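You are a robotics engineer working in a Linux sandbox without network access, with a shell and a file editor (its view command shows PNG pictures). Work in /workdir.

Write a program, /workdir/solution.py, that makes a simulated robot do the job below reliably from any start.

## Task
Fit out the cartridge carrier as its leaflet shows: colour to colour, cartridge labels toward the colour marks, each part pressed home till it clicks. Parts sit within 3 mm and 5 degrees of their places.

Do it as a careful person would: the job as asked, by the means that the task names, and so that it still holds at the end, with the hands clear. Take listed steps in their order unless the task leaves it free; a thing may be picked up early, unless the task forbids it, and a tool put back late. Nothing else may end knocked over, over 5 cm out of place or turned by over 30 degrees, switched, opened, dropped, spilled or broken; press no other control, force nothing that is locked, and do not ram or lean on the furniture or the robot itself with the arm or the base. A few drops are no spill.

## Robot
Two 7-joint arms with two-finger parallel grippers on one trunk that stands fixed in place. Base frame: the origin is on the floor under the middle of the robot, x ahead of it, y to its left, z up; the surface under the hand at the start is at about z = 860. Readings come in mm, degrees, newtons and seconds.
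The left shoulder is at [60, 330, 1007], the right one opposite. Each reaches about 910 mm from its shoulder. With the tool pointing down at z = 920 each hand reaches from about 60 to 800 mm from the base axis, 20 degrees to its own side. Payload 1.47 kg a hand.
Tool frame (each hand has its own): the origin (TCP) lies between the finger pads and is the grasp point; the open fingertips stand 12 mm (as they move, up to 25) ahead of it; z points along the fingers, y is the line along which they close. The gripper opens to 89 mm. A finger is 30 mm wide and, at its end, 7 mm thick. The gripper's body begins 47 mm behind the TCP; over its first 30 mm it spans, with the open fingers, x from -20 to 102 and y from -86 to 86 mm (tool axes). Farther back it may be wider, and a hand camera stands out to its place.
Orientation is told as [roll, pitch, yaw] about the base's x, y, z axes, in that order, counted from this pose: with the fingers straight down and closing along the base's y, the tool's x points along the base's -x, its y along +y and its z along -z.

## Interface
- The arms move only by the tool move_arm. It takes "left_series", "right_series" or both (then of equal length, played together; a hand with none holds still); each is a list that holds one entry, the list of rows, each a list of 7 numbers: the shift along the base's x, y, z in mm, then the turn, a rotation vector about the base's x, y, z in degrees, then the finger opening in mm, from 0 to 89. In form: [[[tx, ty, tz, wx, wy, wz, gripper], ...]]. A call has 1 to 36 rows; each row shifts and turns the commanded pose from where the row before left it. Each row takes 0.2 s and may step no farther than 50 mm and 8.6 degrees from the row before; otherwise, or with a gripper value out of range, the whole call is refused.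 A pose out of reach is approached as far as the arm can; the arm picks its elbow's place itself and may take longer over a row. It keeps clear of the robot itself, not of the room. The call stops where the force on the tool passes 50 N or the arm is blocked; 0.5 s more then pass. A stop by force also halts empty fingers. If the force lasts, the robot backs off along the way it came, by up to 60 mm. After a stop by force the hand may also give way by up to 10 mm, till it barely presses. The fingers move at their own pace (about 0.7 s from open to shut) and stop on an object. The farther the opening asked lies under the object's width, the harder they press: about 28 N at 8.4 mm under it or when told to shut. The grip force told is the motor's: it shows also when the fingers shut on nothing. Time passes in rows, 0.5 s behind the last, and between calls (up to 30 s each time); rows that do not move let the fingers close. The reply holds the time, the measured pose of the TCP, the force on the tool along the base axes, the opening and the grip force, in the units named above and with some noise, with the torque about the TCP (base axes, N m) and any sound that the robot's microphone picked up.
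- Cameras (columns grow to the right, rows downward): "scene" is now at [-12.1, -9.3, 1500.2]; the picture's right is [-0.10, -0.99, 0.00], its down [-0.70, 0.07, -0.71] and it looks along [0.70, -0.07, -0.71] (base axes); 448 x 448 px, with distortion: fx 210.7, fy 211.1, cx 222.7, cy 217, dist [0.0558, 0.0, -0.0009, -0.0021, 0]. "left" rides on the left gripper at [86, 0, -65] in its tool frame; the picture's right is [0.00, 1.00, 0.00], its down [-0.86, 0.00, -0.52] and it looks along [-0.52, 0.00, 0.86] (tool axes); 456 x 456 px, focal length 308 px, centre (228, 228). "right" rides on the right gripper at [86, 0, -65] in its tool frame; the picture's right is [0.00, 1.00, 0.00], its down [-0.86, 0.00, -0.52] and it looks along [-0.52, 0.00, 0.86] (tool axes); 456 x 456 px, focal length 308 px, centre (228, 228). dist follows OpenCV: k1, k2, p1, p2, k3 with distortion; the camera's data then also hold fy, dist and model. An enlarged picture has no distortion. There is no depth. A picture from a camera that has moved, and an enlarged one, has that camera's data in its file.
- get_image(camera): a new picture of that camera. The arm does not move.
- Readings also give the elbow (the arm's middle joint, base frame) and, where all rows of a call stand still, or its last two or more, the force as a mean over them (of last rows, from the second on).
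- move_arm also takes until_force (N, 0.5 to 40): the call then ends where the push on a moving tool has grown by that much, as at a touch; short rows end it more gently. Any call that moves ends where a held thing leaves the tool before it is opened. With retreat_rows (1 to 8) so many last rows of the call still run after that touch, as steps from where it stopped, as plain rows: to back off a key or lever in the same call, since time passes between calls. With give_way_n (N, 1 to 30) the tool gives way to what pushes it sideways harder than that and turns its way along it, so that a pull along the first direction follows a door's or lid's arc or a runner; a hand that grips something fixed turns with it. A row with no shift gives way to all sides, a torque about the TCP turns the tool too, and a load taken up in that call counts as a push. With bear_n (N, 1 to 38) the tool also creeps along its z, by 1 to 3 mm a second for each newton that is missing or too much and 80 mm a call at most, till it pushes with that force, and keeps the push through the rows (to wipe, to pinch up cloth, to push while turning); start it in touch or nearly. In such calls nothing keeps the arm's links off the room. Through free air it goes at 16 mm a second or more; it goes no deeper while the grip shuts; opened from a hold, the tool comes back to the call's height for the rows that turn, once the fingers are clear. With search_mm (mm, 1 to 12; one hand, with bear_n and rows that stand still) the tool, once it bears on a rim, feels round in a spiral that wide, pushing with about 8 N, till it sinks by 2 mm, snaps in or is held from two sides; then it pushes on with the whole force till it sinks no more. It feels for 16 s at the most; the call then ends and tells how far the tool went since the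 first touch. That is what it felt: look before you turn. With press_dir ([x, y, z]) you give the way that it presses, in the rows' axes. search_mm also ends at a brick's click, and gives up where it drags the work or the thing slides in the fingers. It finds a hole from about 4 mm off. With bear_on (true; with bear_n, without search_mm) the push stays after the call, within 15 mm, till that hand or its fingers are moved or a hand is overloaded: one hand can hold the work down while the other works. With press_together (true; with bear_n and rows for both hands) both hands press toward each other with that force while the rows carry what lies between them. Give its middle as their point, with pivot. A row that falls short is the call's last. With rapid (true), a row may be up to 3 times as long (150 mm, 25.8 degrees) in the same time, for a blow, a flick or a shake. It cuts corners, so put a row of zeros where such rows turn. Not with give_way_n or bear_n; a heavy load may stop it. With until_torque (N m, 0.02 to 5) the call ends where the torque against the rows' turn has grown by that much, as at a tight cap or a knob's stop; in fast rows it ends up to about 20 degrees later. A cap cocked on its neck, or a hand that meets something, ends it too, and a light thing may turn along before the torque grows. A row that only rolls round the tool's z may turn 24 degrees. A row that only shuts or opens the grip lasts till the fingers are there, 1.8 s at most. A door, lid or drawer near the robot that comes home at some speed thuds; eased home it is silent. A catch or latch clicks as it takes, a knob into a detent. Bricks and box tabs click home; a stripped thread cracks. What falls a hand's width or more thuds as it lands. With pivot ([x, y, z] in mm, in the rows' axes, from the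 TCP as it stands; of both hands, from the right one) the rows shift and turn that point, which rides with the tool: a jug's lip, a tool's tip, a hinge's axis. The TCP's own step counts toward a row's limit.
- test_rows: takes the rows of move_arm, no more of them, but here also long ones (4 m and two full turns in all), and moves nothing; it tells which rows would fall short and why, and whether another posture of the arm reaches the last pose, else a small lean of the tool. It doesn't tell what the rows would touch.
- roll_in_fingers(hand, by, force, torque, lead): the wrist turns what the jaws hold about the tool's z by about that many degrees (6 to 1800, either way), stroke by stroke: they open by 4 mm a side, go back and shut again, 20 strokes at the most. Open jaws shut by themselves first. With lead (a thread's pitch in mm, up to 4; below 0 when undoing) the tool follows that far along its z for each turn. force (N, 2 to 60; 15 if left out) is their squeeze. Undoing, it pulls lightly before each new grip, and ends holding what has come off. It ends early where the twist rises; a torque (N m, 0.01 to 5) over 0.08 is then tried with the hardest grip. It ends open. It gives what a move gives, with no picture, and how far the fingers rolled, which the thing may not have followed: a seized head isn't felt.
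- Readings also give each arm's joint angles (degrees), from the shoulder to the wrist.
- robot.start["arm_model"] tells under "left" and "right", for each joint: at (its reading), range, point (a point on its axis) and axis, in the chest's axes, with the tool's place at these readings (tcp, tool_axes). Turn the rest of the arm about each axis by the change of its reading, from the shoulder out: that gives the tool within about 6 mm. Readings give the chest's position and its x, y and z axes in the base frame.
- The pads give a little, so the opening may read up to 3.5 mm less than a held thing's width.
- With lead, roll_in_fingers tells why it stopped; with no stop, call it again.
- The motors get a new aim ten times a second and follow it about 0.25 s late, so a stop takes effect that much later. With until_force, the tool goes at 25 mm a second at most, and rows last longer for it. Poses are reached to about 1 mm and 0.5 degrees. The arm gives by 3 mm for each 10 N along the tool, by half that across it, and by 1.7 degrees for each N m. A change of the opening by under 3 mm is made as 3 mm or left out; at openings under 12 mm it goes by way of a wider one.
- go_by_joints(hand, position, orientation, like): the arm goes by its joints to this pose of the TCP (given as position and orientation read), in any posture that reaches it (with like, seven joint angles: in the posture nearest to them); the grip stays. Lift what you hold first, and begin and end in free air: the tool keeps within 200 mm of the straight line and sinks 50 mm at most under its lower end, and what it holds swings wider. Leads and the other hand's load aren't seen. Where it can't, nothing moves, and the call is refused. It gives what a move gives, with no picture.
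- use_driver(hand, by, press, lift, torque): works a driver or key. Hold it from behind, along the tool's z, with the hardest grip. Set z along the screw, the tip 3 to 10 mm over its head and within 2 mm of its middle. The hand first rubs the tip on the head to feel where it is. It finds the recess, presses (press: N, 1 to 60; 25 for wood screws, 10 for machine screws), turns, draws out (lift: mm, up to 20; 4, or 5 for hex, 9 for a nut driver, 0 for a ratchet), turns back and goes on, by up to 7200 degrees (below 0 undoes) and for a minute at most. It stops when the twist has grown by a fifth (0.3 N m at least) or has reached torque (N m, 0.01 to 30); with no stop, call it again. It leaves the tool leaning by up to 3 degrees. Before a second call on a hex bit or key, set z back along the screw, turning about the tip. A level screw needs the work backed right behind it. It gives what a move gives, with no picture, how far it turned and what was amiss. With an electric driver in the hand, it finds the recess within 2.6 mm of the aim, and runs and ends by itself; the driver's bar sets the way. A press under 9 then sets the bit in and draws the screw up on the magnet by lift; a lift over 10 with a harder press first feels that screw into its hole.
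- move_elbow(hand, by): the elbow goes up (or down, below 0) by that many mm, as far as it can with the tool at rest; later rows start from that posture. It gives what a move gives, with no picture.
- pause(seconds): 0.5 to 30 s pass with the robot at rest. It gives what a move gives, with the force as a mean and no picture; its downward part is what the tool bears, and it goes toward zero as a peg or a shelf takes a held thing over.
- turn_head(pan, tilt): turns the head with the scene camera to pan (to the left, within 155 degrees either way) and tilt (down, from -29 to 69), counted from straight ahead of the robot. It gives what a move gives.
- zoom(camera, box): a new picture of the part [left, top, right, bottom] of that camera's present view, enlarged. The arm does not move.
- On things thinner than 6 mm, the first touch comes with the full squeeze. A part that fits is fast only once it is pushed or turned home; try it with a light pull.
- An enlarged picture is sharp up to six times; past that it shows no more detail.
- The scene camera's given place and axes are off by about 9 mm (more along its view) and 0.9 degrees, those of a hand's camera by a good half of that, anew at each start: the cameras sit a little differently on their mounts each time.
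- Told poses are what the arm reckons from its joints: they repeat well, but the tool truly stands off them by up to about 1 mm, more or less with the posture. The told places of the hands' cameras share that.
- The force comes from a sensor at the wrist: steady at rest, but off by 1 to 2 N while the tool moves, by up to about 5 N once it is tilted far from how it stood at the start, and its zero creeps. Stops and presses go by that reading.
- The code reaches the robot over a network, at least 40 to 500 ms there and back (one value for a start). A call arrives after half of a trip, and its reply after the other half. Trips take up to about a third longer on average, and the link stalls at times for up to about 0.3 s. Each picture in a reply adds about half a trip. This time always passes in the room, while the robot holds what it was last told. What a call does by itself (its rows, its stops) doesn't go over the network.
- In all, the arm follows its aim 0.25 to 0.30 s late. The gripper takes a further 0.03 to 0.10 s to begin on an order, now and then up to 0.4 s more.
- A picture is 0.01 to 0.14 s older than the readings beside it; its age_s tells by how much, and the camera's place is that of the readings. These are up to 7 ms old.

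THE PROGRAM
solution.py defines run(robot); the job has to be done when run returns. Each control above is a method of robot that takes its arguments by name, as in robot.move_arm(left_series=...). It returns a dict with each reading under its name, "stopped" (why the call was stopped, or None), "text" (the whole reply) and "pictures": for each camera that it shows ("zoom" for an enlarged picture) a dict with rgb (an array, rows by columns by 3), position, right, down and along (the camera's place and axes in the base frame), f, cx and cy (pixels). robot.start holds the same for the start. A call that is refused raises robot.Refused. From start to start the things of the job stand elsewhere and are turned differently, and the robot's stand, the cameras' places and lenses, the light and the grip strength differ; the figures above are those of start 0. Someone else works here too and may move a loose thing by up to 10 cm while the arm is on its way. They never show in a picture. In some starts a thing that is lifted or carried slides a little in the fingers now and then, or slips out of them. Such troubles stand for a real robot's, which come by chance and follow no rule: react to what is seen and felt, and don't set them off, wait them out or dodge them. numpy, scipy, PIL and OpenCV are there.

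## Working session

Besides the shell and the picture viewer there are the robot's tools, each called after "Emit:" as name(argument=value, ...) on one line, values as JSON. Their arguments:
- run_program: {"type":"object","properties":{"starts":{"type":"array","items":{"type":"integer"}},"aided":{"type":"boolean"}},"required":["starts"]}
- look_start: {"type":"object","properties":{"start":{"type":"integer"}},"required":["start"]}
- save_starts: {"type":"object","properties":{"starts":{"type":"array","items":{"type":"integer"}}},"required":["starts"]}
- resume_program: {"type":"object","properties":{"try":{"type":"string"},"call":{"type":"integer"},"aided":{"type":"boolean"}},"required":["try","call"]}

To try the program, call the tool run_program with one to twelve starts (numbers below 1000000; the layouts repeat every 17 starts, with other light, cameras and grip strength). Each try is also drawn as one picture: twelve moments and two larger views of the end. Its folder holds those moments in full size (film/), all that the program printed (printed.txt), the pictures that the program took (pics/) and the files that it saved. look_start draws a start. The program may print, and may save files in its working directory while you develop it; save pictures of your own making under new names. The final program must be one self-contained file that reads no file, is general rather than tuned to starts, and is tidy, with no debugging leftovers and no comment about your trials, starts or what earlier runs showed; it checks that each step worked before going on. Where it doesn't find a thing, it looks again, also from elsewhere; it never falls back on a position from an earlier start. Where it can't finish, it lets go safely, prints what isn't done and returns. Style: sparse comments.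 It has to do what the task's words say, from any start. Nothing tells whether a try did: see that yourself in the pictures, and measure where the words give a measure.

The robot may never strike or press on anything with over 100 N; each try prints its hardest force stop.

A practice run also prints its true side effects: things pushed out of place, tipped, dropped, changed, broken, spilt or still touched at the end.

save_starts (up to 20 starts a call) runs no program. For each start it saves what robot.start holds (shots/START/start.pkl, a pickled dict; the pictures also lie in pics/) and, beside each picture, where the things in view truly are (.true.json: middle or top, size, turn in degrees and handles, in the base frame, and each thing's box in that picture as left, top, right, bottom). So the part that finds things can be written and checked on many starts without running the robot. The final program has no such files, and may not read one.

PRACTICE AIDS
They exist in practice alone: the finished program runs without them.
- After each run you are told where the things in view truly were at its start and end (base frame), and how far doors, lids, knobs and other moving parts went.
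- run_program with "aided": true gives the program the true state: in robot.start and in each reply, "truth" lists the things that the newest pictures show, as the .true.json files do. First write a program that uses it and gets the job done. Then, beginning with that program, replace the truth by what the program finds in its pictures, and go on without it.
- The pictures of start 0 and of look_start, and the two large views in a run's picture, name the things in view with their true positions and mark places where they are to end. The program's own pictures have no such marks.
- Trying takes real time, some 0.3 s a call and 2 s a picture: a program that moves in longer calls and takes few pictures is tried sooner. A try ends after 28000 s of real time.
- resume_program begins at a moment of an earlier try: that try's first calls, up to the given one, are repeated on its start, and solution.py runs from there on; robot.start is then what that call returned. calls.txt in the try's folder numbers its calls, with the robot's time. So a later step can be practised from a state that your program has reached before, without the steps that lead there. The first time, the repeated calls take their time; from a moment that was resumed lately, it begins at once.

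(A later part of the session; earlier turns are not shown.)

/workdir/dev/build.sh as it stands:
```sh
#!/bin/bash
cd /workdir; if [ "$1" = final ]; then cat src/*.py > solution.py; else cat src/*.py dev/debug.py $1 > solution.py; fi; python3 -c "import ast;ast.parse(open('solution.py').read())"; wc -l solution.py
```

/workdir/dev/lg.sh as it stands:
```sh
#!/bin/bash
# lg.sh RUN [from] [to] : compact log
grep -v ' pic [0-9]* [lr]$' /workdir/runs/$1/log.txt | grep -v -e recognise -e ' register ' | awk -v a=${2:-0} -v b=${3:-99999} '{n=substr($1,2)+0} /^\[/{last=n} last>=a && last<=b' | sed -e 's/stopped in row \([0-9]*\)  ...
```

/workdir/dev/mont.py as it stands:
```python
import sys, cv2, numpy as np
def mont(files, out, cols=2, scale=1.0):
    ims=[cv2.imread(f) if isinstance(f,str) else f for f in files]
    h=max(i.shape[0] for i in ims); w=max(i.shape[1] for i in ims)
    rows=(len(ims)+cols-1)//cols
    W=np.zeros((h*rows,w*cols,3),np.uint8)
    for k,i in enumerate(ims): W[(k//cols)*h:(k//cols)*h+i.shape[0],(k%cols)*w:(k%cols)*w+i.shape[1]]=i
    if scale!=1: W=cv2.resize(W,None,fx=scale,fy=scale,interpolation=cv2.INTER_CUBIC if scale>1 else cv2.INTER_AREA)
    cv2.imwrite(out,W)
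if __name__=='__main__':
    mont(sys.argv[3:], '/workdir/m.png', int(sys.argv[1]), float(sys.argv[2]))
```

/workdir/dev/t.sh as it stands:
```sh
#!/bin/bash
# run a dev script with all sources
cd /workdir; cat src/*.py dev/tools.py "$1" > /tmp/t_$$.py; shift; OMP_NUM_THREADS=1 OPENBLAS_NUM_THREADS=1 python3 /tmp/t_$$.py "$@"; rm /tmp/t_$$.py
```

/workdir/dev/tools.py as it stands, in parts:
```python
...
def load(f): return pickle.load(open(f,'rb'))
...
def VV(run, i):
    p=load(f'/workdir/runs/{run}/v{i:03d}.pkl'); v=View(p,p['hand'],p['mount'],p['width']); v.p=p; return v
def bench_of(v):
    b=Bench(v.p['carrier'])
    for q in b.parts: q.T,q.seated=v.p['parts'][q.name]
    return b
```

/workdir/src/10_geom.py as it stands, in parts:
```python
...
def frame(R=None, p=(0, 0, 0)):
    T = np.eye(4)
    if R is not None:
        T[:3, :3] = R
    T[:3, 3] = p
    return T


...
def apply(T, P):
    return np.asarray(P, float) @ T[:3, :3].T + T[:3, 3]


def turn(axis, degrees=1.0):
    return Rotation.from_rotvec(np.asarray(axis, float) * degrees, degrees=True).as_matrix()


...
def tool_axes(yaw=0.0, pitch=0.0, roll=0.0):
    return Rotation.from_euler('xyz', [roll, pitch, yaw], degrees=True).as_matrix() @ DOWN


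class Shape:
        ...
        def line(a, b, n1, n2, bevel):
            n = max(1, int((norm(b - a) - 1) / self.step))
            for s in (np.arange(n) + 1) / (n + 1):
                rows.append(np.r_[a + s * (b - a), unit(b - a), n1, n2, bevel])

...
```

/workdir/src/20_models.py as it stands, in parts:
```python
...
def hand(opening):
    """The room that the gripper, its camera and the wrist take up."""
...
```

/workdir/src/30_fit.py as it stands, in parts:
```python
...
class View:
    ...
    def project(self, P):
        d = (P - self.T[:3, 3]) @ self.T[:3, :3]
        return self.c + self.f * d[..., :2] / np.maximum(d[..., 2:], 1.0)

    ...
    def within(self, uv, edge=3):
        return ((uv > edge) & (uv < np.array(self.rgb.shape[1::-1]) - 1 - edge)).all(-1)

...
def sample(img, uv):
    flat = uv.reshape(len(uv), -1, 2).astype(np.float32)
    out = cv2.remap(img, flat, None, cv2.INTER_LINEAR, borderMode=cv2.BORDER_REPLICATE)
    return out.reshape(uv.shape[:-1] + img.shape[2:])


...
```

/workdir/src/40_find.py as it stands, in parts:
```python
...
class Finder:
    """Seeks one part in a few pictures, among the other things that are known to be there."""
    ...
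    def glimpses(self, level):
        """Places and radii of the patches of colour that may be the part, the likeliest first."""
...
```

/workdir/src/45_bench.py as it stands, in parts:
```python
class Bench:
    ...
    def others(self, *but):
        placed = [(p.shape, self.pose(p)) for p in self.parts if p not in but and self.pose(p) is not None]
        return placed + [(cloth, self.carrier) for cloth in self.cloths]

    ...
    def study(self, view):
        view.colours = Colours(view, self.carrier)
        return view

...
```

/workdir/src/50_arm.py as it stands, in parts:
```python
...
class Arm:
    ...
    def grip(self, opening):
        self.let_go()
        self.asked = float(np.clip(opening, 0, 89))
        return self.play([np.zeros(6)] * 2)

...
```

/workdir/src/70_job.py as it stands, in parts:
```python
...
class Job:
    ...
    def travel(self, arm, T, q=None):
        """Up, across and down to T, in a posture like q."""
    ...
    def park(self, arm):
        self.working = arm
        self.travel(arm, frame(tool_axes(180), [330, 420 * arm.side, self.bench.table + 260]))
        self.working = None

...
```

```bash
cd /workdir; W=170 dev/lg.sh 017_start5 828 965 | grep -v -e '] recover' -e '] locate' -e blocker -e '] shove' | head -50
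```

```text
[828 2268] move r {} [580.6 -98.2 956.2] F [-0.4 0.2 -0.1] w 16.8 g 0.1 | 
[829 2269] move r {} [580.3 -98.1 988.9] F [-0.6 0.2 -0.4] w 16.8 g 0.0 | 
[834 2282] inspect white bar True pic 201 [ 405.6 -255.7 864.5] [0.0, 0.0, 1.0] true-est [-0.6 -1.3 1.5] tilt 0/1
[834 2282] choose_shove white bar -> (left, T[ 373.1 -237. 885.3] z[0.0, 0.0, -1.0], [ 1. 0.7 0.1 1.1 -0.1 1.4 0.6], [ 24.2 -14. 0. ])
[839 2318] move l uf5 [ 391.3 -248.8 885.7] F [-1.5 -0.1 -1.7] w 0.0 g 22.5 | TOUCH
[845 2338] inspect white bar True pic 203 [ 414.9 -256.2 864.6] [0.0, 0.0, 1.0] true-est [-0.9 -0.8 1.4] tilt 0/1
[845 2338] TROUBLE in choose_shove there is no way to take it
[850 2360] inspect white bar True pic 205 [ 414.8 -256.3 865.3] [0.0, -0.0, 1.0] true-est [-0.8 -0.7 0.7] tilt 0/2
[850 2360] choose_shove white bar -> (left, T[ 384.3 -242. 893.2] z[0.24, 0.0, -0.97], [ 1.1 0.6 0.1 1.3 -0.3 1.2 0.7], [ 24.2 -14. 0. ])
[855 2390] move l uf5 [ 396.4 -249.4 894.4] F [-0.1 0.6 1.2] w 0.0 g 22.2 | TOUCH
[861 2409] inspect white bar True pic 207 [ 412.6 -253.3 865.7] [0.0, 0.0, 1.0] true-est [-0.6 -1.7 0.3] tilt 0/0
[861 2409] pick <fit white bar right w14 o28 at [ 412.6 -259.8 891.7] lean 0 yaw -90>
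[868 2428] TROUBLE in pick the grip missed
[875 2442] inspect white bar True pic 210 [ 415. -253.8 866.2] [0.0, 0.0, 1.0] true-est [-1. -1.2 -0.2] tilt 0/2
[875 2442] pick <fit white bar right w14 o28 at [ 415.8 -260.1 892.3] lean 2 yaw -90>
[882 2465] TROUBLE in pick the grip missed
[889 2478] inspect white bar True pic 213 [ 414.5 -253.4 865.3] [0.0, -0.0, 1.0] true-est [-0.5 -1.6 0.7] tilt 0/2
[889 2478] choose_shove white bar -> (left, T[ 386.5 -266.2 893.1] z[0.24, 0.0, -0.97], [ 1.1 0.7 0.1 1.1 -0.3 1.2 0.2], [24.2 14. 0. ])
[894 2515] move l uf5 [ 397.8 -259.8 895.1] F [-0.7 1.2 1.1] w 0.0 g 22.7 | TOUCH
[900 2535] inspect white bar True pic 215 [ 412.2 -255.6 865.7] [0.0, -0.0, 1.0] true-est [-0.2 -0.4 0.3] tilt 0/0
[900 2535] pick <fit white bar right w14 o28 at [ 412.1 -262.1 891.7] lean 0 yaw -91>
[907 2559] TROUBLE in pick the grip missed
[914 2573] inspect white bar True pic 218 [ 414.5 -255.5 865.1] [0.0, 0.0, 1.0] true-est [-0.5 -1.5 0.9] tilt 0/1
[914 2573] TROUBLE in choose_shove there is no way to take it
[919 2596] inspect white bar True pic 220 [ 414.4 -255.7 865.3] [0.0, -0.0, 1.0] true-est [-0.4 -1.3 0.7] tilt 0/2
[919 2596] choose_shove white bar -> (left, T[ 383.9 -241.5 893. ] z[0.24, 0.0, -0.97], [ 1.1 0.6 0.1 1.3 -0.3 1.2 0.7], [ 24.2 -14. 0. ])
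[923 2628] by_joints left [ 383.9 -241.5 1022.5]
[927 2637] move l uf5 [ 394.7 -248.5 894.2] F [-0.4 -0.2 1. ] w 0.0 g 22.0 | TOUCH
[933 2656] inspect white bar True pic 222 [ 411.5 -251.7 863.8] [0.1, -0.0, 1.0] true-est [ 0.5 -1.3 2.2] tilt 0/4
[933 2656] choose_shove white bar -> (left, T[ 405.6 -157.2 892. ] z[0.24, 0.0, -0.97], [ 0.9 0.3 0.2 1.7 -0.3 1. -0.4], [ -0. -28. 0.])
[944 2708] inspect white bar True pic 224 [ 411.4 -275.1 865.7] [0.0, 0.0, 1.0] true-est [-0.4 -0.9 0.3] tilt 0/0
[944 2708] choose_shove white bar -> (left, T[ 405.5 -180.6 892.3] z[0.24, 0.0, -0.97], [ 0.9 0.4 0.2 1.6 -0.3 1.1 -0.4], [ -0. -28. 0.])
[955 2757] inspect white bar True pic 226 [ 411.3 -298.3 865.7] [0.0, 0.0, 1.0] true-est [-0.3 -1.7 0.3] tilt 0/0
[955 2757] choose_place -> (T[ 349.1 -205.5 889.5] z[-0.35, 0.61, -0.71], [ 0.2 -0.1 -0.3 2.3 0.6 1.5 -2.4], [ 310.6 -138. 859.7])
[955 2757] pick <shift white bar right w14 o28 at [ 410.9 -376. 889.5] lean 45 yaw -90>
[958 2766] by_joints right [ 410.7 -411.4 1013.8]
```

```bash
cd /workdir; for a in "2 478 530" "8 566 605" "9 658 685" "1 428 460" "5 528 560" ; do set -- $a; echo == $1; W=170 dev/lg.sh 017_start$1 $2 $3 | grep -v -e '] recover' -e '] locate' -e blocker -e '] shove' -e 'move r {} ' -e weigh| head -12; done
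```

```text
== 2
[483 1155] inspect blue connector True pic 104 [ 417.5 -331.6 871.2] [0.8, -0.3, 0.5] true-est [-0.5 -0.4 -0.2] tilt 63/62
[483 1155] choose_shove blue connector -> (right, T[ 447.5 -331.6 897.4] z[0.0, 0.0, -1.0], [ 0.1 -0.3 -0.1 2.3 -0. 1.1 0. ], [-28. 0. 0.])
[493 1188] inspect blue connector True pic 106 [ 409.3 -332.1 866.2] [0.9, -0.4, -0.1] true-est [-0.3 0.1 -0.2] tilt 94/93
[493 1188] choose_shove blue connector -> (right, T[ 376.3 -332.1 887.1] z[0.0, 0.0, -1.0], [ 0.1 -0.5 -0.1 2.5 -0.1 1.1 0. ], [28. 0. 0.])
[497 1209] move r uf5 [ 380.6 -332.3 888. ] F [ 0.2 0. -0.3] w 0.0 g 22.0 | TOUCH
[503 1220] inspect blue connector True pic 108 [ 409.3 -332. 866.4] [0.9, -0.4, -0.0] true-est [-0.3 0. -0.4] tilt 94/93
[503 1220] choose_shove blue connector -> (right, T[ 376.3 -332. 887.3] z[0.0, 0.0, -1.0], [ 0.1 -0.5 -0.1 2.5 -0.1 1.1 0. ], [28. 0. 0.])
[507 1239] move r uf5 [ 380.6 -331.5 886.9] F [ 0.4 -0.3 0.1] w 0.0 g 21.7 | TOUCH
[513 1251] inspect blue connector True pic 110 [ 409.1 -332.1 866. ] [0.9, -0.4, -0.1] true-est [-0.1 0.1 -0. ] tilt 94/93
[513 1251] choose_place -> (T[ 486.9 -261.1 894.5] z[0.0, 0.0, -1.0], [ 0.2 -0.1 -0.1 2.2 -0. 1.1 0.1], [ 501.3 -259.8 867.2])
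[513 1251] pick <shift blue connector right w13 o22 at [ 395.9 -326.1 886.8] lean 0 yaw 155>
[519 1268] move r uf4 [ 396.5 -325.8 885.7] F [ 0.4 -0.2 0.2] w 21.6 g 0.0 | TOUCH
== 8
[571 1641] inspect pink connector True pic 118 [ 416.8 -193.1 871.1] [0.8, -0.4, 0.5] true-est [ 0.2 0.1 -0.1] tilt 63/62
[571 1641] choose_shove pink connector -> (right, T[ 446.8 -193.1 895.9] z[0.0, 0.0, -1.0], [ 0.3 -0.2 0. 2.2 0. 1.1 0.3], [-28. 0. 0.])
[581 1682] inspect pink connector True pic 120 [ 410.2 -194.1 866. ] [0.8, -0.6, -0.1] true-est [-0.2 0.1 -0. ] tilt 94/94
[581 1682] choose_shove pink connector -> (left, T[ 410.2 -162.6 892.9] z[0.0, 0.0, -1.0], [ 0.8 0.5 0.2 1.4 -0.1 1.3 -0.6], [ -0. -28. 0.])
[586 1715] move l uf5 [ 410.4 -184.9 894. ] F [-0.1 0.5 1.3] w 0.0 g 22.7 | TOUCH
[592 1735] inspect pink connector True pic 122 [ 407.4 -206.6 866. ] [0.9, -0.5, -0.1] true-est [-0.4 -0.4 0. ] tilt 94/93
[592 1735] choose_place -> (T[451.3 70.3 892.6] z[0.0, 0.0, -1.0], [ 0.5 0. 0.1 2. -0. 1.1 0.6], [465.8 70.7 866.2])
[592 1735] pick <shift pink connector left w13 o19 at [ 394.6 -199.7 885.8] lean 0 yaw 152>
[601 1762] put_down <shift pink connector left w13 o19 at [ 394.6 -199.7 885.8] lean 0 yaw 152> T[451.3 70.3 892.6] z[0.0, 0.0, -1.0] [ 0.5 0. 0.1 2. -0. 1.1 0.6] [465.8 
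[603 1767] held pic 124 0.47 [ 0.4 0.1 -1.5] [-0. 0.2 0.1] true-est [ 0.5 -1.2 0. ] tilt 95/94
[605 1773] move l uf3 [451. 69.9 891.2] F [-0.2 0.2 1. ] w 12.8 g 27.9 | TOUCH
== 9
[663 1622] inspect pink connector True pic 143 [ 653.6 -202.2 872.8] [-0.5, -0.9, -0.1] true-est [ 0.4 -0.8 -0.8] tilt 94/94
[663 1622] choose_shove pink connector -> (right, T[ 671.7 -212.7 896.7] z[0.0, 0.0, -1.0], [ 0.2 0.5 -0. 1.3 0. 1.3 -0.9], [-24.2 14. 0. ])
[671 1644] inspect pink connector False pic 144 [ 634.2 -190.9 872.8] [-0.5, -0.9, -0.1] true-est [-49.2 -10.1 -0.8] tilt 94/94
[675 1651] search pink connector -> 0.88
[679 1660] inspect pink connector True pic 148 [ 584.6 -200.9 872.4] [0.4, -0.9, -0.1] true-est [ 0.4 -0.1 -0.4] tilt 94/94
[679 1660] choose_place -> (T[ 525.6 -244. 892.7] z[0.46, -0.79, -0.41], [ 0.7 0.2 0. 2.2 -1.1 1.4 2.4], [ 534.9 -260.1 866.7])
[679 1660] pick <stand pink connector right w13 o27 at [ 586.9 -206. 893.8] lean 6 yaw 114>
== 1
[435 1276] inspect grey connector True pic 92 [545.8 91. 872. ] [0.3, 1.0, -0.1] true-est [ 0.2 -0. -0. ] tilt 94/94
[435 1276] choose_place -> (T[482. 130.5 892.3] z[0.91, -0.0, -0.41], [ 1.1 0.3 0.1 2. -1.6 1. 2.3], [500.5 130.5 866.3])
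[435 1276] pick <stand grey connector right w13 o27 at [547.4 96.4 893.4] lean 6 yaw -107>
[443 1302] TROUBLE in pick the grip missed
[447 1316] inspect grey connector False pic 94 [545.8 91. 872. ] [0.3, 1.0, -0.1] true-est [59.2 24. -0. ] tilt 94/94
[451 1325] search grey connector -> 0.78
[455 1336] inspect grey connector True pic 98 [605.3 115.4 871.6] [0.8, 0.6, -0.0] true-est [-0.3 -0.4 0.4] tilt 94/91
[455 1336] choose_place -> (T[526.1 114.1 892.3] z[0.46, 0.79, -0.41], [ 1.1 0.5 -0.1 1.8 -0.9 1.6 2.3], [535.5 130.5 866.3])
[455 1336] pick <stand grey connector left w13 o27 at [609.8 118.7 893.4] lean 6 yaw -144>
== 5
[528 1540] move r uf1 [ 566.3 -101.5 936. ] F [-0.8 0. 1.2] w 49.9 g 28.2 | TOUCH
[528 1540] PRESS yellow cartridge True off goal [-0.4 -0.5 1. -0.2 0.1 0. ]
[535 1555] inspect black connector True pic 141 [ 452.2 -335.6 870.5] [0.2, -1.0, -0.1] true-est [-1.2 -0.4 1.5] tilt 94/95
[535 1555] choose_place -> (T[ 609.4 -225.5 895.6] z[0.16, 0.13, -0.98], [ 0.2 0.1 -0. 1.9 0.1 0.9 -0.6], [ 605.3 -228.9 865.7])
[535 1555] pick <shift black connector right w13 o27 at [ 451.3 -330.4 893.9] lean 12 yaw -80>
[542 1573] TROUBLE in pick the grip missed
[546 1581] inspect black connector False pic 143 [ 452.2 -335.6 870.5] [0.2, -1.0, -0.1] true-est [63.8 39.6 1.5] tilt 94/95
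[550 1590] search black connector -> 0.63
[554 1600] inspect black connector True pic 147 [ 516.3 -294.9 870.4] [-1.0, 0.0, -0.1] true-est [-0.3 -1.1 1.6] tilt 94/94
[554 1600] choose_place -> (T[ 610.8 -229. 893.1] z[0.0, 0.0, -1.0], [ 0.2 0.3 -0.1 1.7 0. 1.2 0.2], [ 605.3 -228.9 865.7])
[554 1600] pick <shift black connector right w13 o27 at [ 521.7 -295. 891.3] lean 0 yaw 179>
```

```bash
cd /workdir; cat > /tmp/extra.py <<'E'
def MAIN(job):
    job.park(job.left); a = job.right
    job.working = a
    T = frame(turn(Y, -25) @ tool_axes(180), [430, -60, 1100])
    job.travel(a, T)
    out = []
    for o in (0, 16, 30, 58, 89):
        a.grip(o); a.grip(o)
        r = job.robot.get_image(camera='scene')['pictures']['scene']
        v = View(r, None, np.eye(4), 0); uv = v.project(apply(a.T, -40 * Z))
        p = job.robot.zoom(camera='scene', box=[int(uv[0]) - 45, int(uv[1]) - 45, int(uv[0]) + 45, int(uv[1]) + 45])['pictures']['zoom']
        out.append((p, a.T, a.width))
    pickle.dump(out, open('hand.pkl', 'wb'))
E
dev/build.sh /tmp/extra.py; cat dev/tools.py | head -50
```

```text
1738 solution.py
import pickle, glob, sys, json, time
np.set_printoptions(suppress=True, precision=2, linewidth=200)
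def load(f): return pickle.load(open(f,'rb'))
def draw(view, items, scale=2, others=()):
    im = cv2.resize(view.rgb[:,:,::-1], None, fx=scale, fy=scale, interpolation=cv2.INTER_CUBIC)
    for shape,T in items:
        O = view.outline(shape,T,[o for o in list(items)+list(others) if o[1] is not T])
        for u in (view.project(apply(T,O[:,:3]))+0.5)*scale-0.5:
            cv2.circle(im,(int(u[0]*16),int(u[1]*16)),16,(255,255,0),-1,cv2.LINE_AA,4)
    return im
sys.path.insert(0,'/workdir/dev')
from mont import mont
class Fake:
    def __init__(s, n=0): s.start=load(f'/workdir/shots/{n}/start.pkl')
def V(f, M=None):
    p=load(f); return View(p,p['hand'],np.eye(4) if M is None else M[p['hand']],p['width'])
def truth(s):
    T={}
    for c in ('scene','left','right'):
        for t in json.load(open(f'/workdir/shots/{s}/pics/000_{c}.true.json'))['things']: T.setdefault(t['name'],t)
    return T
def tname(p): return {'head':'print head','sensor':'strip sensor','bar':'clamp bar'}.get(p.kind) or (p.colour+(' tube connector' if p.kind=='connector' else ' cartridge'))
def VV(run, i):
    p=load(f'/workdir/runs/{run}/v{i:03d}.pkl'); v=View(p,p['hand'],p['mount'],p['width']); v.p=p; return v
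def bench_of(v):
    b=Bench(v.p['carrier'])
    for q in b.parts: q.T,q.seated=v.p['parts'][q.name]
    return b
```

Emit:
run_program(starts=[0], aided=true)

```text
start 0: the program ran to its end; ended at 28 s after 22 calls; force stops 0; side effects: none; picture: runs/018_start0/film.png
truly, at the start (base frame, mm): print head middle [509.0, -341.0, 874.0], turned 102.0 degrees; strip sensor middle [503.0, -237.0, 874.0], turned -176.0 degrees; black cartridge middle [803.0, 18.0, 873.0], turned -177.0 degrees; grey cartridge middle [532.0, 78.0, 875.0], turned 75.0 degrees; blue cartridge middle [694.0, -64.0, 892.0], turned 21.0 degrees; pink cartridge middle [599.0, 108.0, 875.0], turned 10.0 degrees; yellow cartridge middle [537.0, 169.0, 875.0], turned 22.0 degrees; black tube connector middle [640.0, -317.0, 872.0], turned -173.0 degrees; grey tube connector middle [689.0, -388.0, 872.0], turned 172.0 degrees; blue tube connector middle [580.0, -296.0, 872.0], turned -21.0 degrees; pink tube connector middle [455.0, -120.0, 866.0], turned -129.0 degrees; yellow tube connector middle [610.0, -378.0, 872.0], turned -180.0 degrees; clamp bar middle [518.0, -100.0, 872.0], turned -90.0 degrees; green job board middle [596.0, -100.0, 867.0], turned -90.0 degrees; carrier body middle [621.0, -115.0, 903.0], turned -90.0 degrees; teal t-shirt middle [608.0, 330.0, 882.0], its own corners (two of the hem, then the upper outer ends) [[557.0, 307.0, 863.0], [612.0, 336.0, 862.0], [640.0, 268.0, 861.0], [564.0, 445.0, 861.0]], the middle of its top edge [653.0, 365.0, 862.0], 22% lying open
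truly, at the end (base frame, mm): print head middle [509.0, -341.0, 874.0], turned 102.0 degrees; strip sensor middle [503.0, -237.0, 874.0], turned -176.0 degrees; black cartridge middle [803.0, 18.0, 873.0], turned -177.0 degrees; grey cartridge middle [532.0, 78.0, 875.0], turned 75.0 degrees; blue cartridge middle [694.0, -64.0, 892.0], turned 21.0 degrees; pink cartridge middle [599.0, 108.0, 875.0], turned 10.0 degrees; yellow cartridge middle [537.0, 169.0, 875.0], turned 22.0 degrees; blue tube connector middle [580.0, -296.0, 872.0], turned -21.0 degrees; pink tube connector middle [455.0, -120.0, 866.0], turned -129.0 degrees; clamp bar middle [518.0, -100.0, 872.0], turned -90.0 degrees; green job board middle [596.0, -100.0, 867.0], turned -90.0 degrees; carrier body middle [621.0, -115.0, 903.0], turned -90.0 degrees; teal t-shirt middle [608.0, 330.0, 882.0], its own corners (two of the hem, then the upper outer ends) [[557.0, 307.0, 863.0], [612.0, 336.0, 862.0], [640.0, 268.0, 861.0], [564.0, 445.0, 861.0]], the middle of its top edge [653.0, 365.0, 862.0], 22% lying open
seated 0 calls 22 sim 27.7 real 14
```

```bash
cd /workdir; cat > /tmp/t.py <<'E'
out=load('/workdir/runs/018_start0/hand.pkl'); ims=[]
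for p,T,w in out:
    v=View(p,None,np.eye(4),0)
    # rectify onto the tool's y-z plane (x=-10), 3 px/mm
    ys=np.arange(-100,100,1/3); zs=np.arange(-110,35,1/3)
    G=np.stack(np.meshgrid([0],zs,ys,indexing='ij'),-1)[0][...,[0,2,1]]; G[...,0]=-5
    im=sample(v.rgb,v.project(apply(T,G)))[:,:,::-1].copy(); im=np.uint8(255*(im/255.)**0.6)
    h=hand(w)
    for lo,hi in zip(h.lo,h.hi):
        if lo[0]<-5<hi[0]: cv2.rectangle(im,(int((lo[1]+100)*3),int((lo[2]+110)*3)),(int((hi[1]+100)*3),int((hi[2]+110)*3)),(0,255,255),1)
    for y in range(-80,100,20): cv2.putText(im,str(y),((y+100)*3-10,430),0,0.4,(0,0,255)); cv2.line(im,((y+100)*3,400),((y+100)*3,415),(0,0,255))
    ims.append(im); print(w)
mont([ims[i] for i in (0,2,3,4)],'m.png',2,1)
E
dev/t.sh /tmp/t.py
```

```text
0.0
16.0
30.0
58.0
88.7
```

View /workdir/m.png

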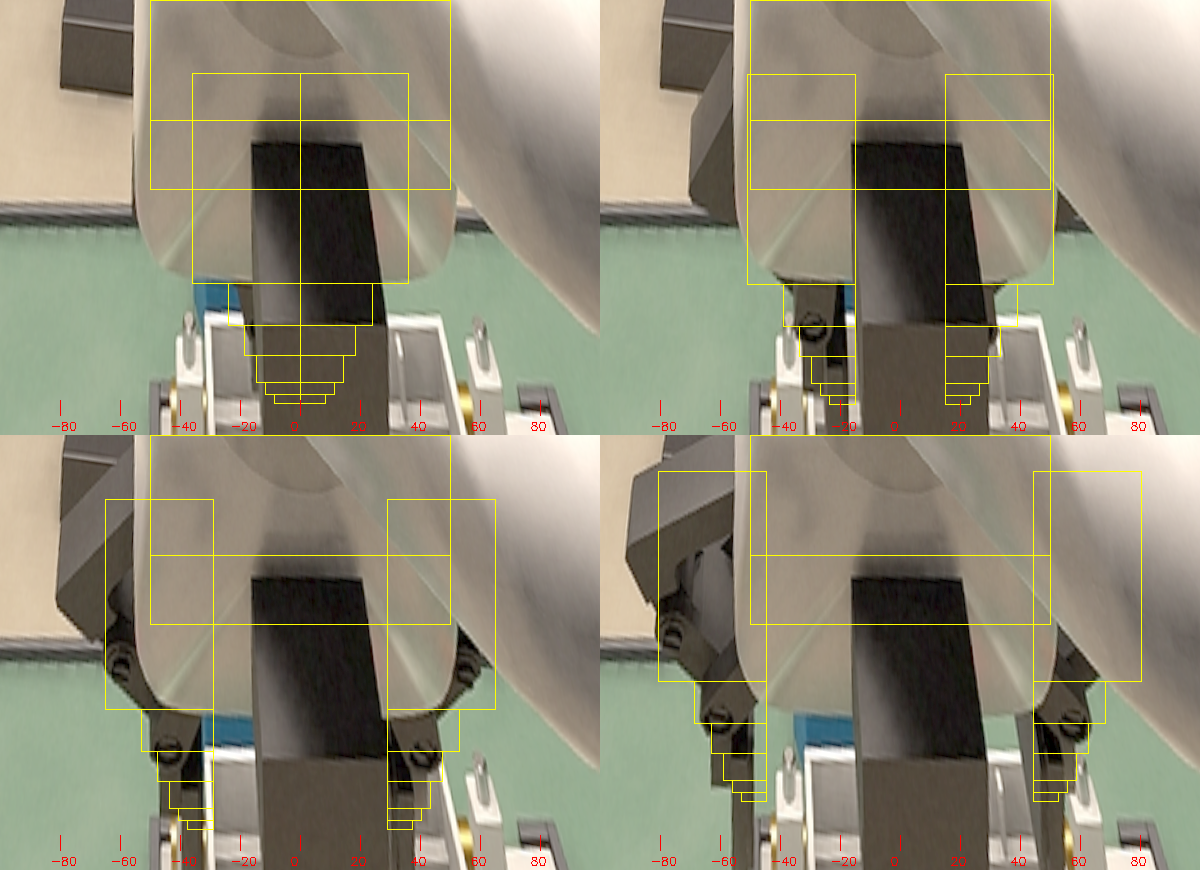

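```bash
cd /workdir; sed -i 's/T = frame(turn(Y, -25).*/x = unit(np.array([0.75, 0, -0.66])); T = frame(np.column_stack([x, np.cross(Y, x), Y]), [400, 20, 1140])/; s/job.travel(a, T)/a.by_joints(T, a.kin.solve(T[None], job.bench)[0][0])/' /tmp/extra.py; dev/build.sh /tmp/extra.py; sed -i 's/018_start0/019_start0/; s/G\[...,0\]=-5/G[...,0]=-12/' /tmp/t.py
```

```text
1738 solution.py
```

Emit:
run_program(starts=[0], aided=true)

```text
start 0: the program ran to its end; ended at 24 s after 22 calls; force stops 0; side effects: none; picture: runs/019_start0/film.png
truly, at the start (base frame, mm): print head middle [509.0, -341.0, 874.0], turned 102.0 degrees; strip sensor middle [503.0, -237.0, 874.0], turned -176.0 degrees; black cartridge middle [803.0, 18.0, 873.0], turned -177.0 degrees; grey cartridge middle [532.0, 78.0, 875.0], turned 75.0 degrees; blue cartridge middle [694.0, -64.0, 892.0], turned 21.0 degrees; pink cartridge middle [599.0, 108.0, 875.0], turned 10.0 degrees; yellow cartridge middle [537.0, 169.0, 875.0], turned 22.0 degrees; black tube connector middle [640.0, -317.0, 872.0], turned -173.0 degrees; grey tube connector middle [689.0, -388.0, 872.0], turned 172.0 degrees; blue tube connector middle [580.0, -296.0, 872.0], turned -21.0 degrees; pink tube connector middle [455.0, -120.0, 866.0], turned -129.0 degrees; yellow tube connector middle [610.0, -378.0, 872.0], turned -180.0 degrees; clamp bar middle [518.0, -100.0, 872.0], turned -90.0 degrees; green job board middle [596.0, -100.0, 867.0], turned -90.0 degrees; carrier body middle [621.0, -115.0, 903.0], turned -90.0 degrees; teal t-shirt middle [608.0, 330.0, 882.0], its own corners (two of the hem, then the upper outer ends) [[557.0, 307.0, 863.0], [612.0, 336.0, 862.0], [640.0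, 268.0, 861.0], [564.0, 445.0, 861.0]], the middle of its top edge [653.0, 365.0, 862.0], 22% lying open
truly, at the end (base frame, mm): strip sensor middle [503.0, -237.0, 874.0], turned -176.0 degrees; black cartridge middle [803.0, 18.0, 873.0], turned -177.0 degrees; grey cartridge middle [532.0, 78.0, 875.0], turned 75.0 degrees; blue cartridge middle [694.0, -64.0, 892.0], turned 21.0 degrees; pink cartridge middle [599.0, 108.0, 875.0], turned 10.0 degrees; yellow cartridge middle [537.0, 169.0, 875.0], turned 22.0 degrees; pink tube connector middle [455.0, -120.0, 866.0], turned -129.0 degrees; clamp bar middle [518.0, -100.0, 872.0], turned -90.0 degrees; green job board middle [596.0, -100.0, 867.0], turned -90.0 degrees; carrier body middle [621.0, -115.0, 903.0], turned -90.0 degrees; teal t-shirt middle [608.0, 330.0, 882.0], its own corners (two of the hem, then the upper outer ends) [[557.0, 307.0, 863.0], [612.0, 336.0, 862.0], [640.0, 268.0, 861.0], [564.0, 445.0, 861.0]], the middle of its top edge [653.0, 365.0, 862.0], 22% lying open
seated 0 calls 22 sim 23.9 real 15
```

```bash
cd /workdir; dev/t.sh /tmp/t.py
```

```text
0.0
16.0
30.0
58.0
88.7
```

View /workdir/m.png

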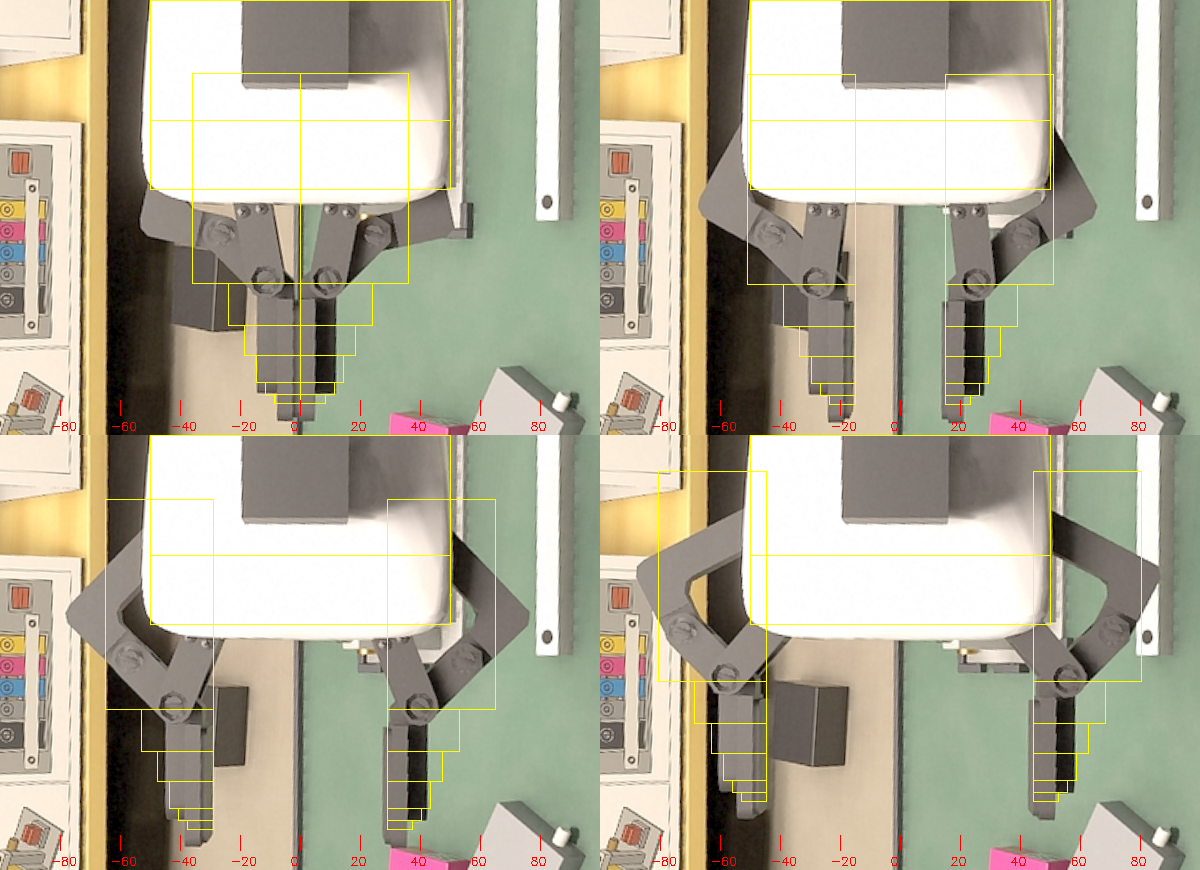

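```bash
cd /workdir; for s in 1 2 3 5 7 8 9; do grep -B14 ' inspect .* True' runs/017_start$s/log.txt | awk '/recognise/{gsub(/[(,]/,"",$5); sc=$5} / inspect .*True/{print $4,$5,sc}' ; done > /tmp/sc.txt; python3 - <<'E'
import collections, numpy as np
d=collections.defaultdict(list)
for l in open('/tmp/sc.txt'):
    a=l.split()
    try: d[a[0]+' '+a[1]].append(float(a[2]))
    except: pass
for k,v in d.items(): print(k, len(v), np.sort(v)[:5], np.median(v))
E
awk '{n=substr($1,2)+0} n>=128 && n<=232' runs/017_start5/log.txt | grep -v -e 'move r' -e ' pic [0-9]* [lr]$' | grep -e locate -e inspect -e 'search black cart' -e TROUB -e survey | cut -c1-150
```

```text
amber head 9 [0.83 0.95 0.96 0.98 0.98] 0.98
orange sensor 17 [0.87 0.91 0.93 0.93 0.94] 1.0
black cartridge 20 [0.6  0.66 0.66 0.76 0.81] 0.97
grey cartridge 15 [0.34 0.6  0.65 0.7  0.9 ] 0.96
blue cartridge 15 [0.89 0.99 0.99 1.02 1.02] 1.1
pink cartridge 19 [1.04 1.05 1.06 1.08 1.09] 1.19
yellow cartridge 17 [1.06 1.07 1.07 1.1  1.14] 1.24
black connector 18 [0.73 0.83 0.85 0.87 0.88] 0.935
grey connector 19 [0.43 0.66 0.71 0.72 0.77] 0.93
blue connector 19 [0.99 1.   1.   1.04 1.04] 1.12
pink connector 24 [0.92 0.92 0.98 1.01 1.02] 1.12
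yellow connector 19 [0.95 1.02 1.02 1.05 1.05] 1.1
white bar 45 [0.5  0.51 0.52 0.52 0.52] 1.07
[142 414] locate black cartridge
[147 432]   inspect black cartridge False pic 41 [719.5 559.9 871.7] [0.1, 1.0, -0.0] true-est [ -30.8 -451.9   14.5] tilt 0/93
[151 443]   search black cartridge -> 0.49
[153 450]   inspect black cartridge False pic 44 [504.2 598.2 885. ] [0.0, 1.0, 0.0] 
[153 450] survey
[178 519]   search black cartridge -> 0.42
[183 566]   inspect black cartridge False pic 56 [721.7 551.  884.3] [1.0, 0.0, -0.0] 
[183 566] TROUBLE in locate it is not to be found
[184 568] locate black cartridge
[186 571]   inspect black cartridge False pic 57 [721.7 551.  884.3] [1.0, 0.0, -0.0] 
[190 581]   search black cartridge -> 0.52
[192 588]   inspect black cartridge False pic 60 [504.4 591.4 881.8] [0.0, -0.0, 1.0] 
[192 588] survey
[213 651]   search black cartridge -> 0.41
[216 692]   inspect black cartridge False pic 71 [725.2 550.3 881.6] [0.0, 0.1, 1.0] 
[216 692] TROUBLE in locate it is not to be found
[217 694] locate black cartridge
[219 697]   inspect black cartridge False pic 72 [725.2 550.3 881.6] [0.0, 0.1, 1.0] 
[223 707]   search black cartridge -> 0.53
[227 722]   inspect black cartridge False pic 76 [505.1 590.4 885.1] [0.0, 1.0, 0.0] 
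[227 722] survey
```

```bash
cd /workdir; awk '{n=substr($1,2)+0} n>=227 && n<=262' runs/017_start5/log.txt | grep -v -e 'move r' -e ' pic [0-9]* [lr]$' | grep -e locate -e inspect -e 'search black cart' -e TROUB -e survey | cut -c1-150; cat > /tmp/t.py <<'E'
run='017_start5'
vs=[VV(run,i) for i in range(46,56)]
b=bench_of(VV(run,56))
for v in vs: b.study(v)
part=b.parts[2]; part.T=None
f=Finder(part,vs,b.others(part))
for p,r in f.glimpses(b.table+3): print(p,r)
p=np.array([689,112,886.])
ims=[]
for v,like,known in zip(vs,f.like,f.known):
    uv=v.project(p)
    if v.within(uv):
        x,y=np.int32(uv); 
        pad=lambda a: cv2.copyMakeBorder(a,60,60,60,60,0)[y:y+120,x:x+120]
        ims.append(np.vstack([pad(v.rgb[:,:,::-1].copy()), pad(np.dstack([np.uint8(127+127*like)]*2+[np.uint8(known*(127+127*like))]))]))
mont(ims,'m.png',len(ims),2)
E
dev/t.sh /tmp/t.py
```

```text
[227 722]   inspect black cartridge False pic 76 [505.1 590.4 885.1] [0.0, 1.0, 0.0] 
[227 722] survey
[254 796]   search black cartridge -> 0.45
[259 841]   inspect black cartridge True pic 88 [687.9 112.  881.7] [0.0, -0.0, 1.0] true-est [1.1 0.  0.3] tilt 0/0
[698.37 110.05 875.66] 26.0
[ 145.92 -130.46  875.66] 70.0
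[707.12 534.88 875.66] 31.481670647924275
[522.6  283.8  875.66] 41.49821342648181
[142.31  35.25 875.66] 70.0
[711.56 594.75 875.66] 61.21855571201562
[ 451.65 -453.75  875.66] 32.731225993075824
[ 571.42 -390.73  875.66] 54.01649976747396
```

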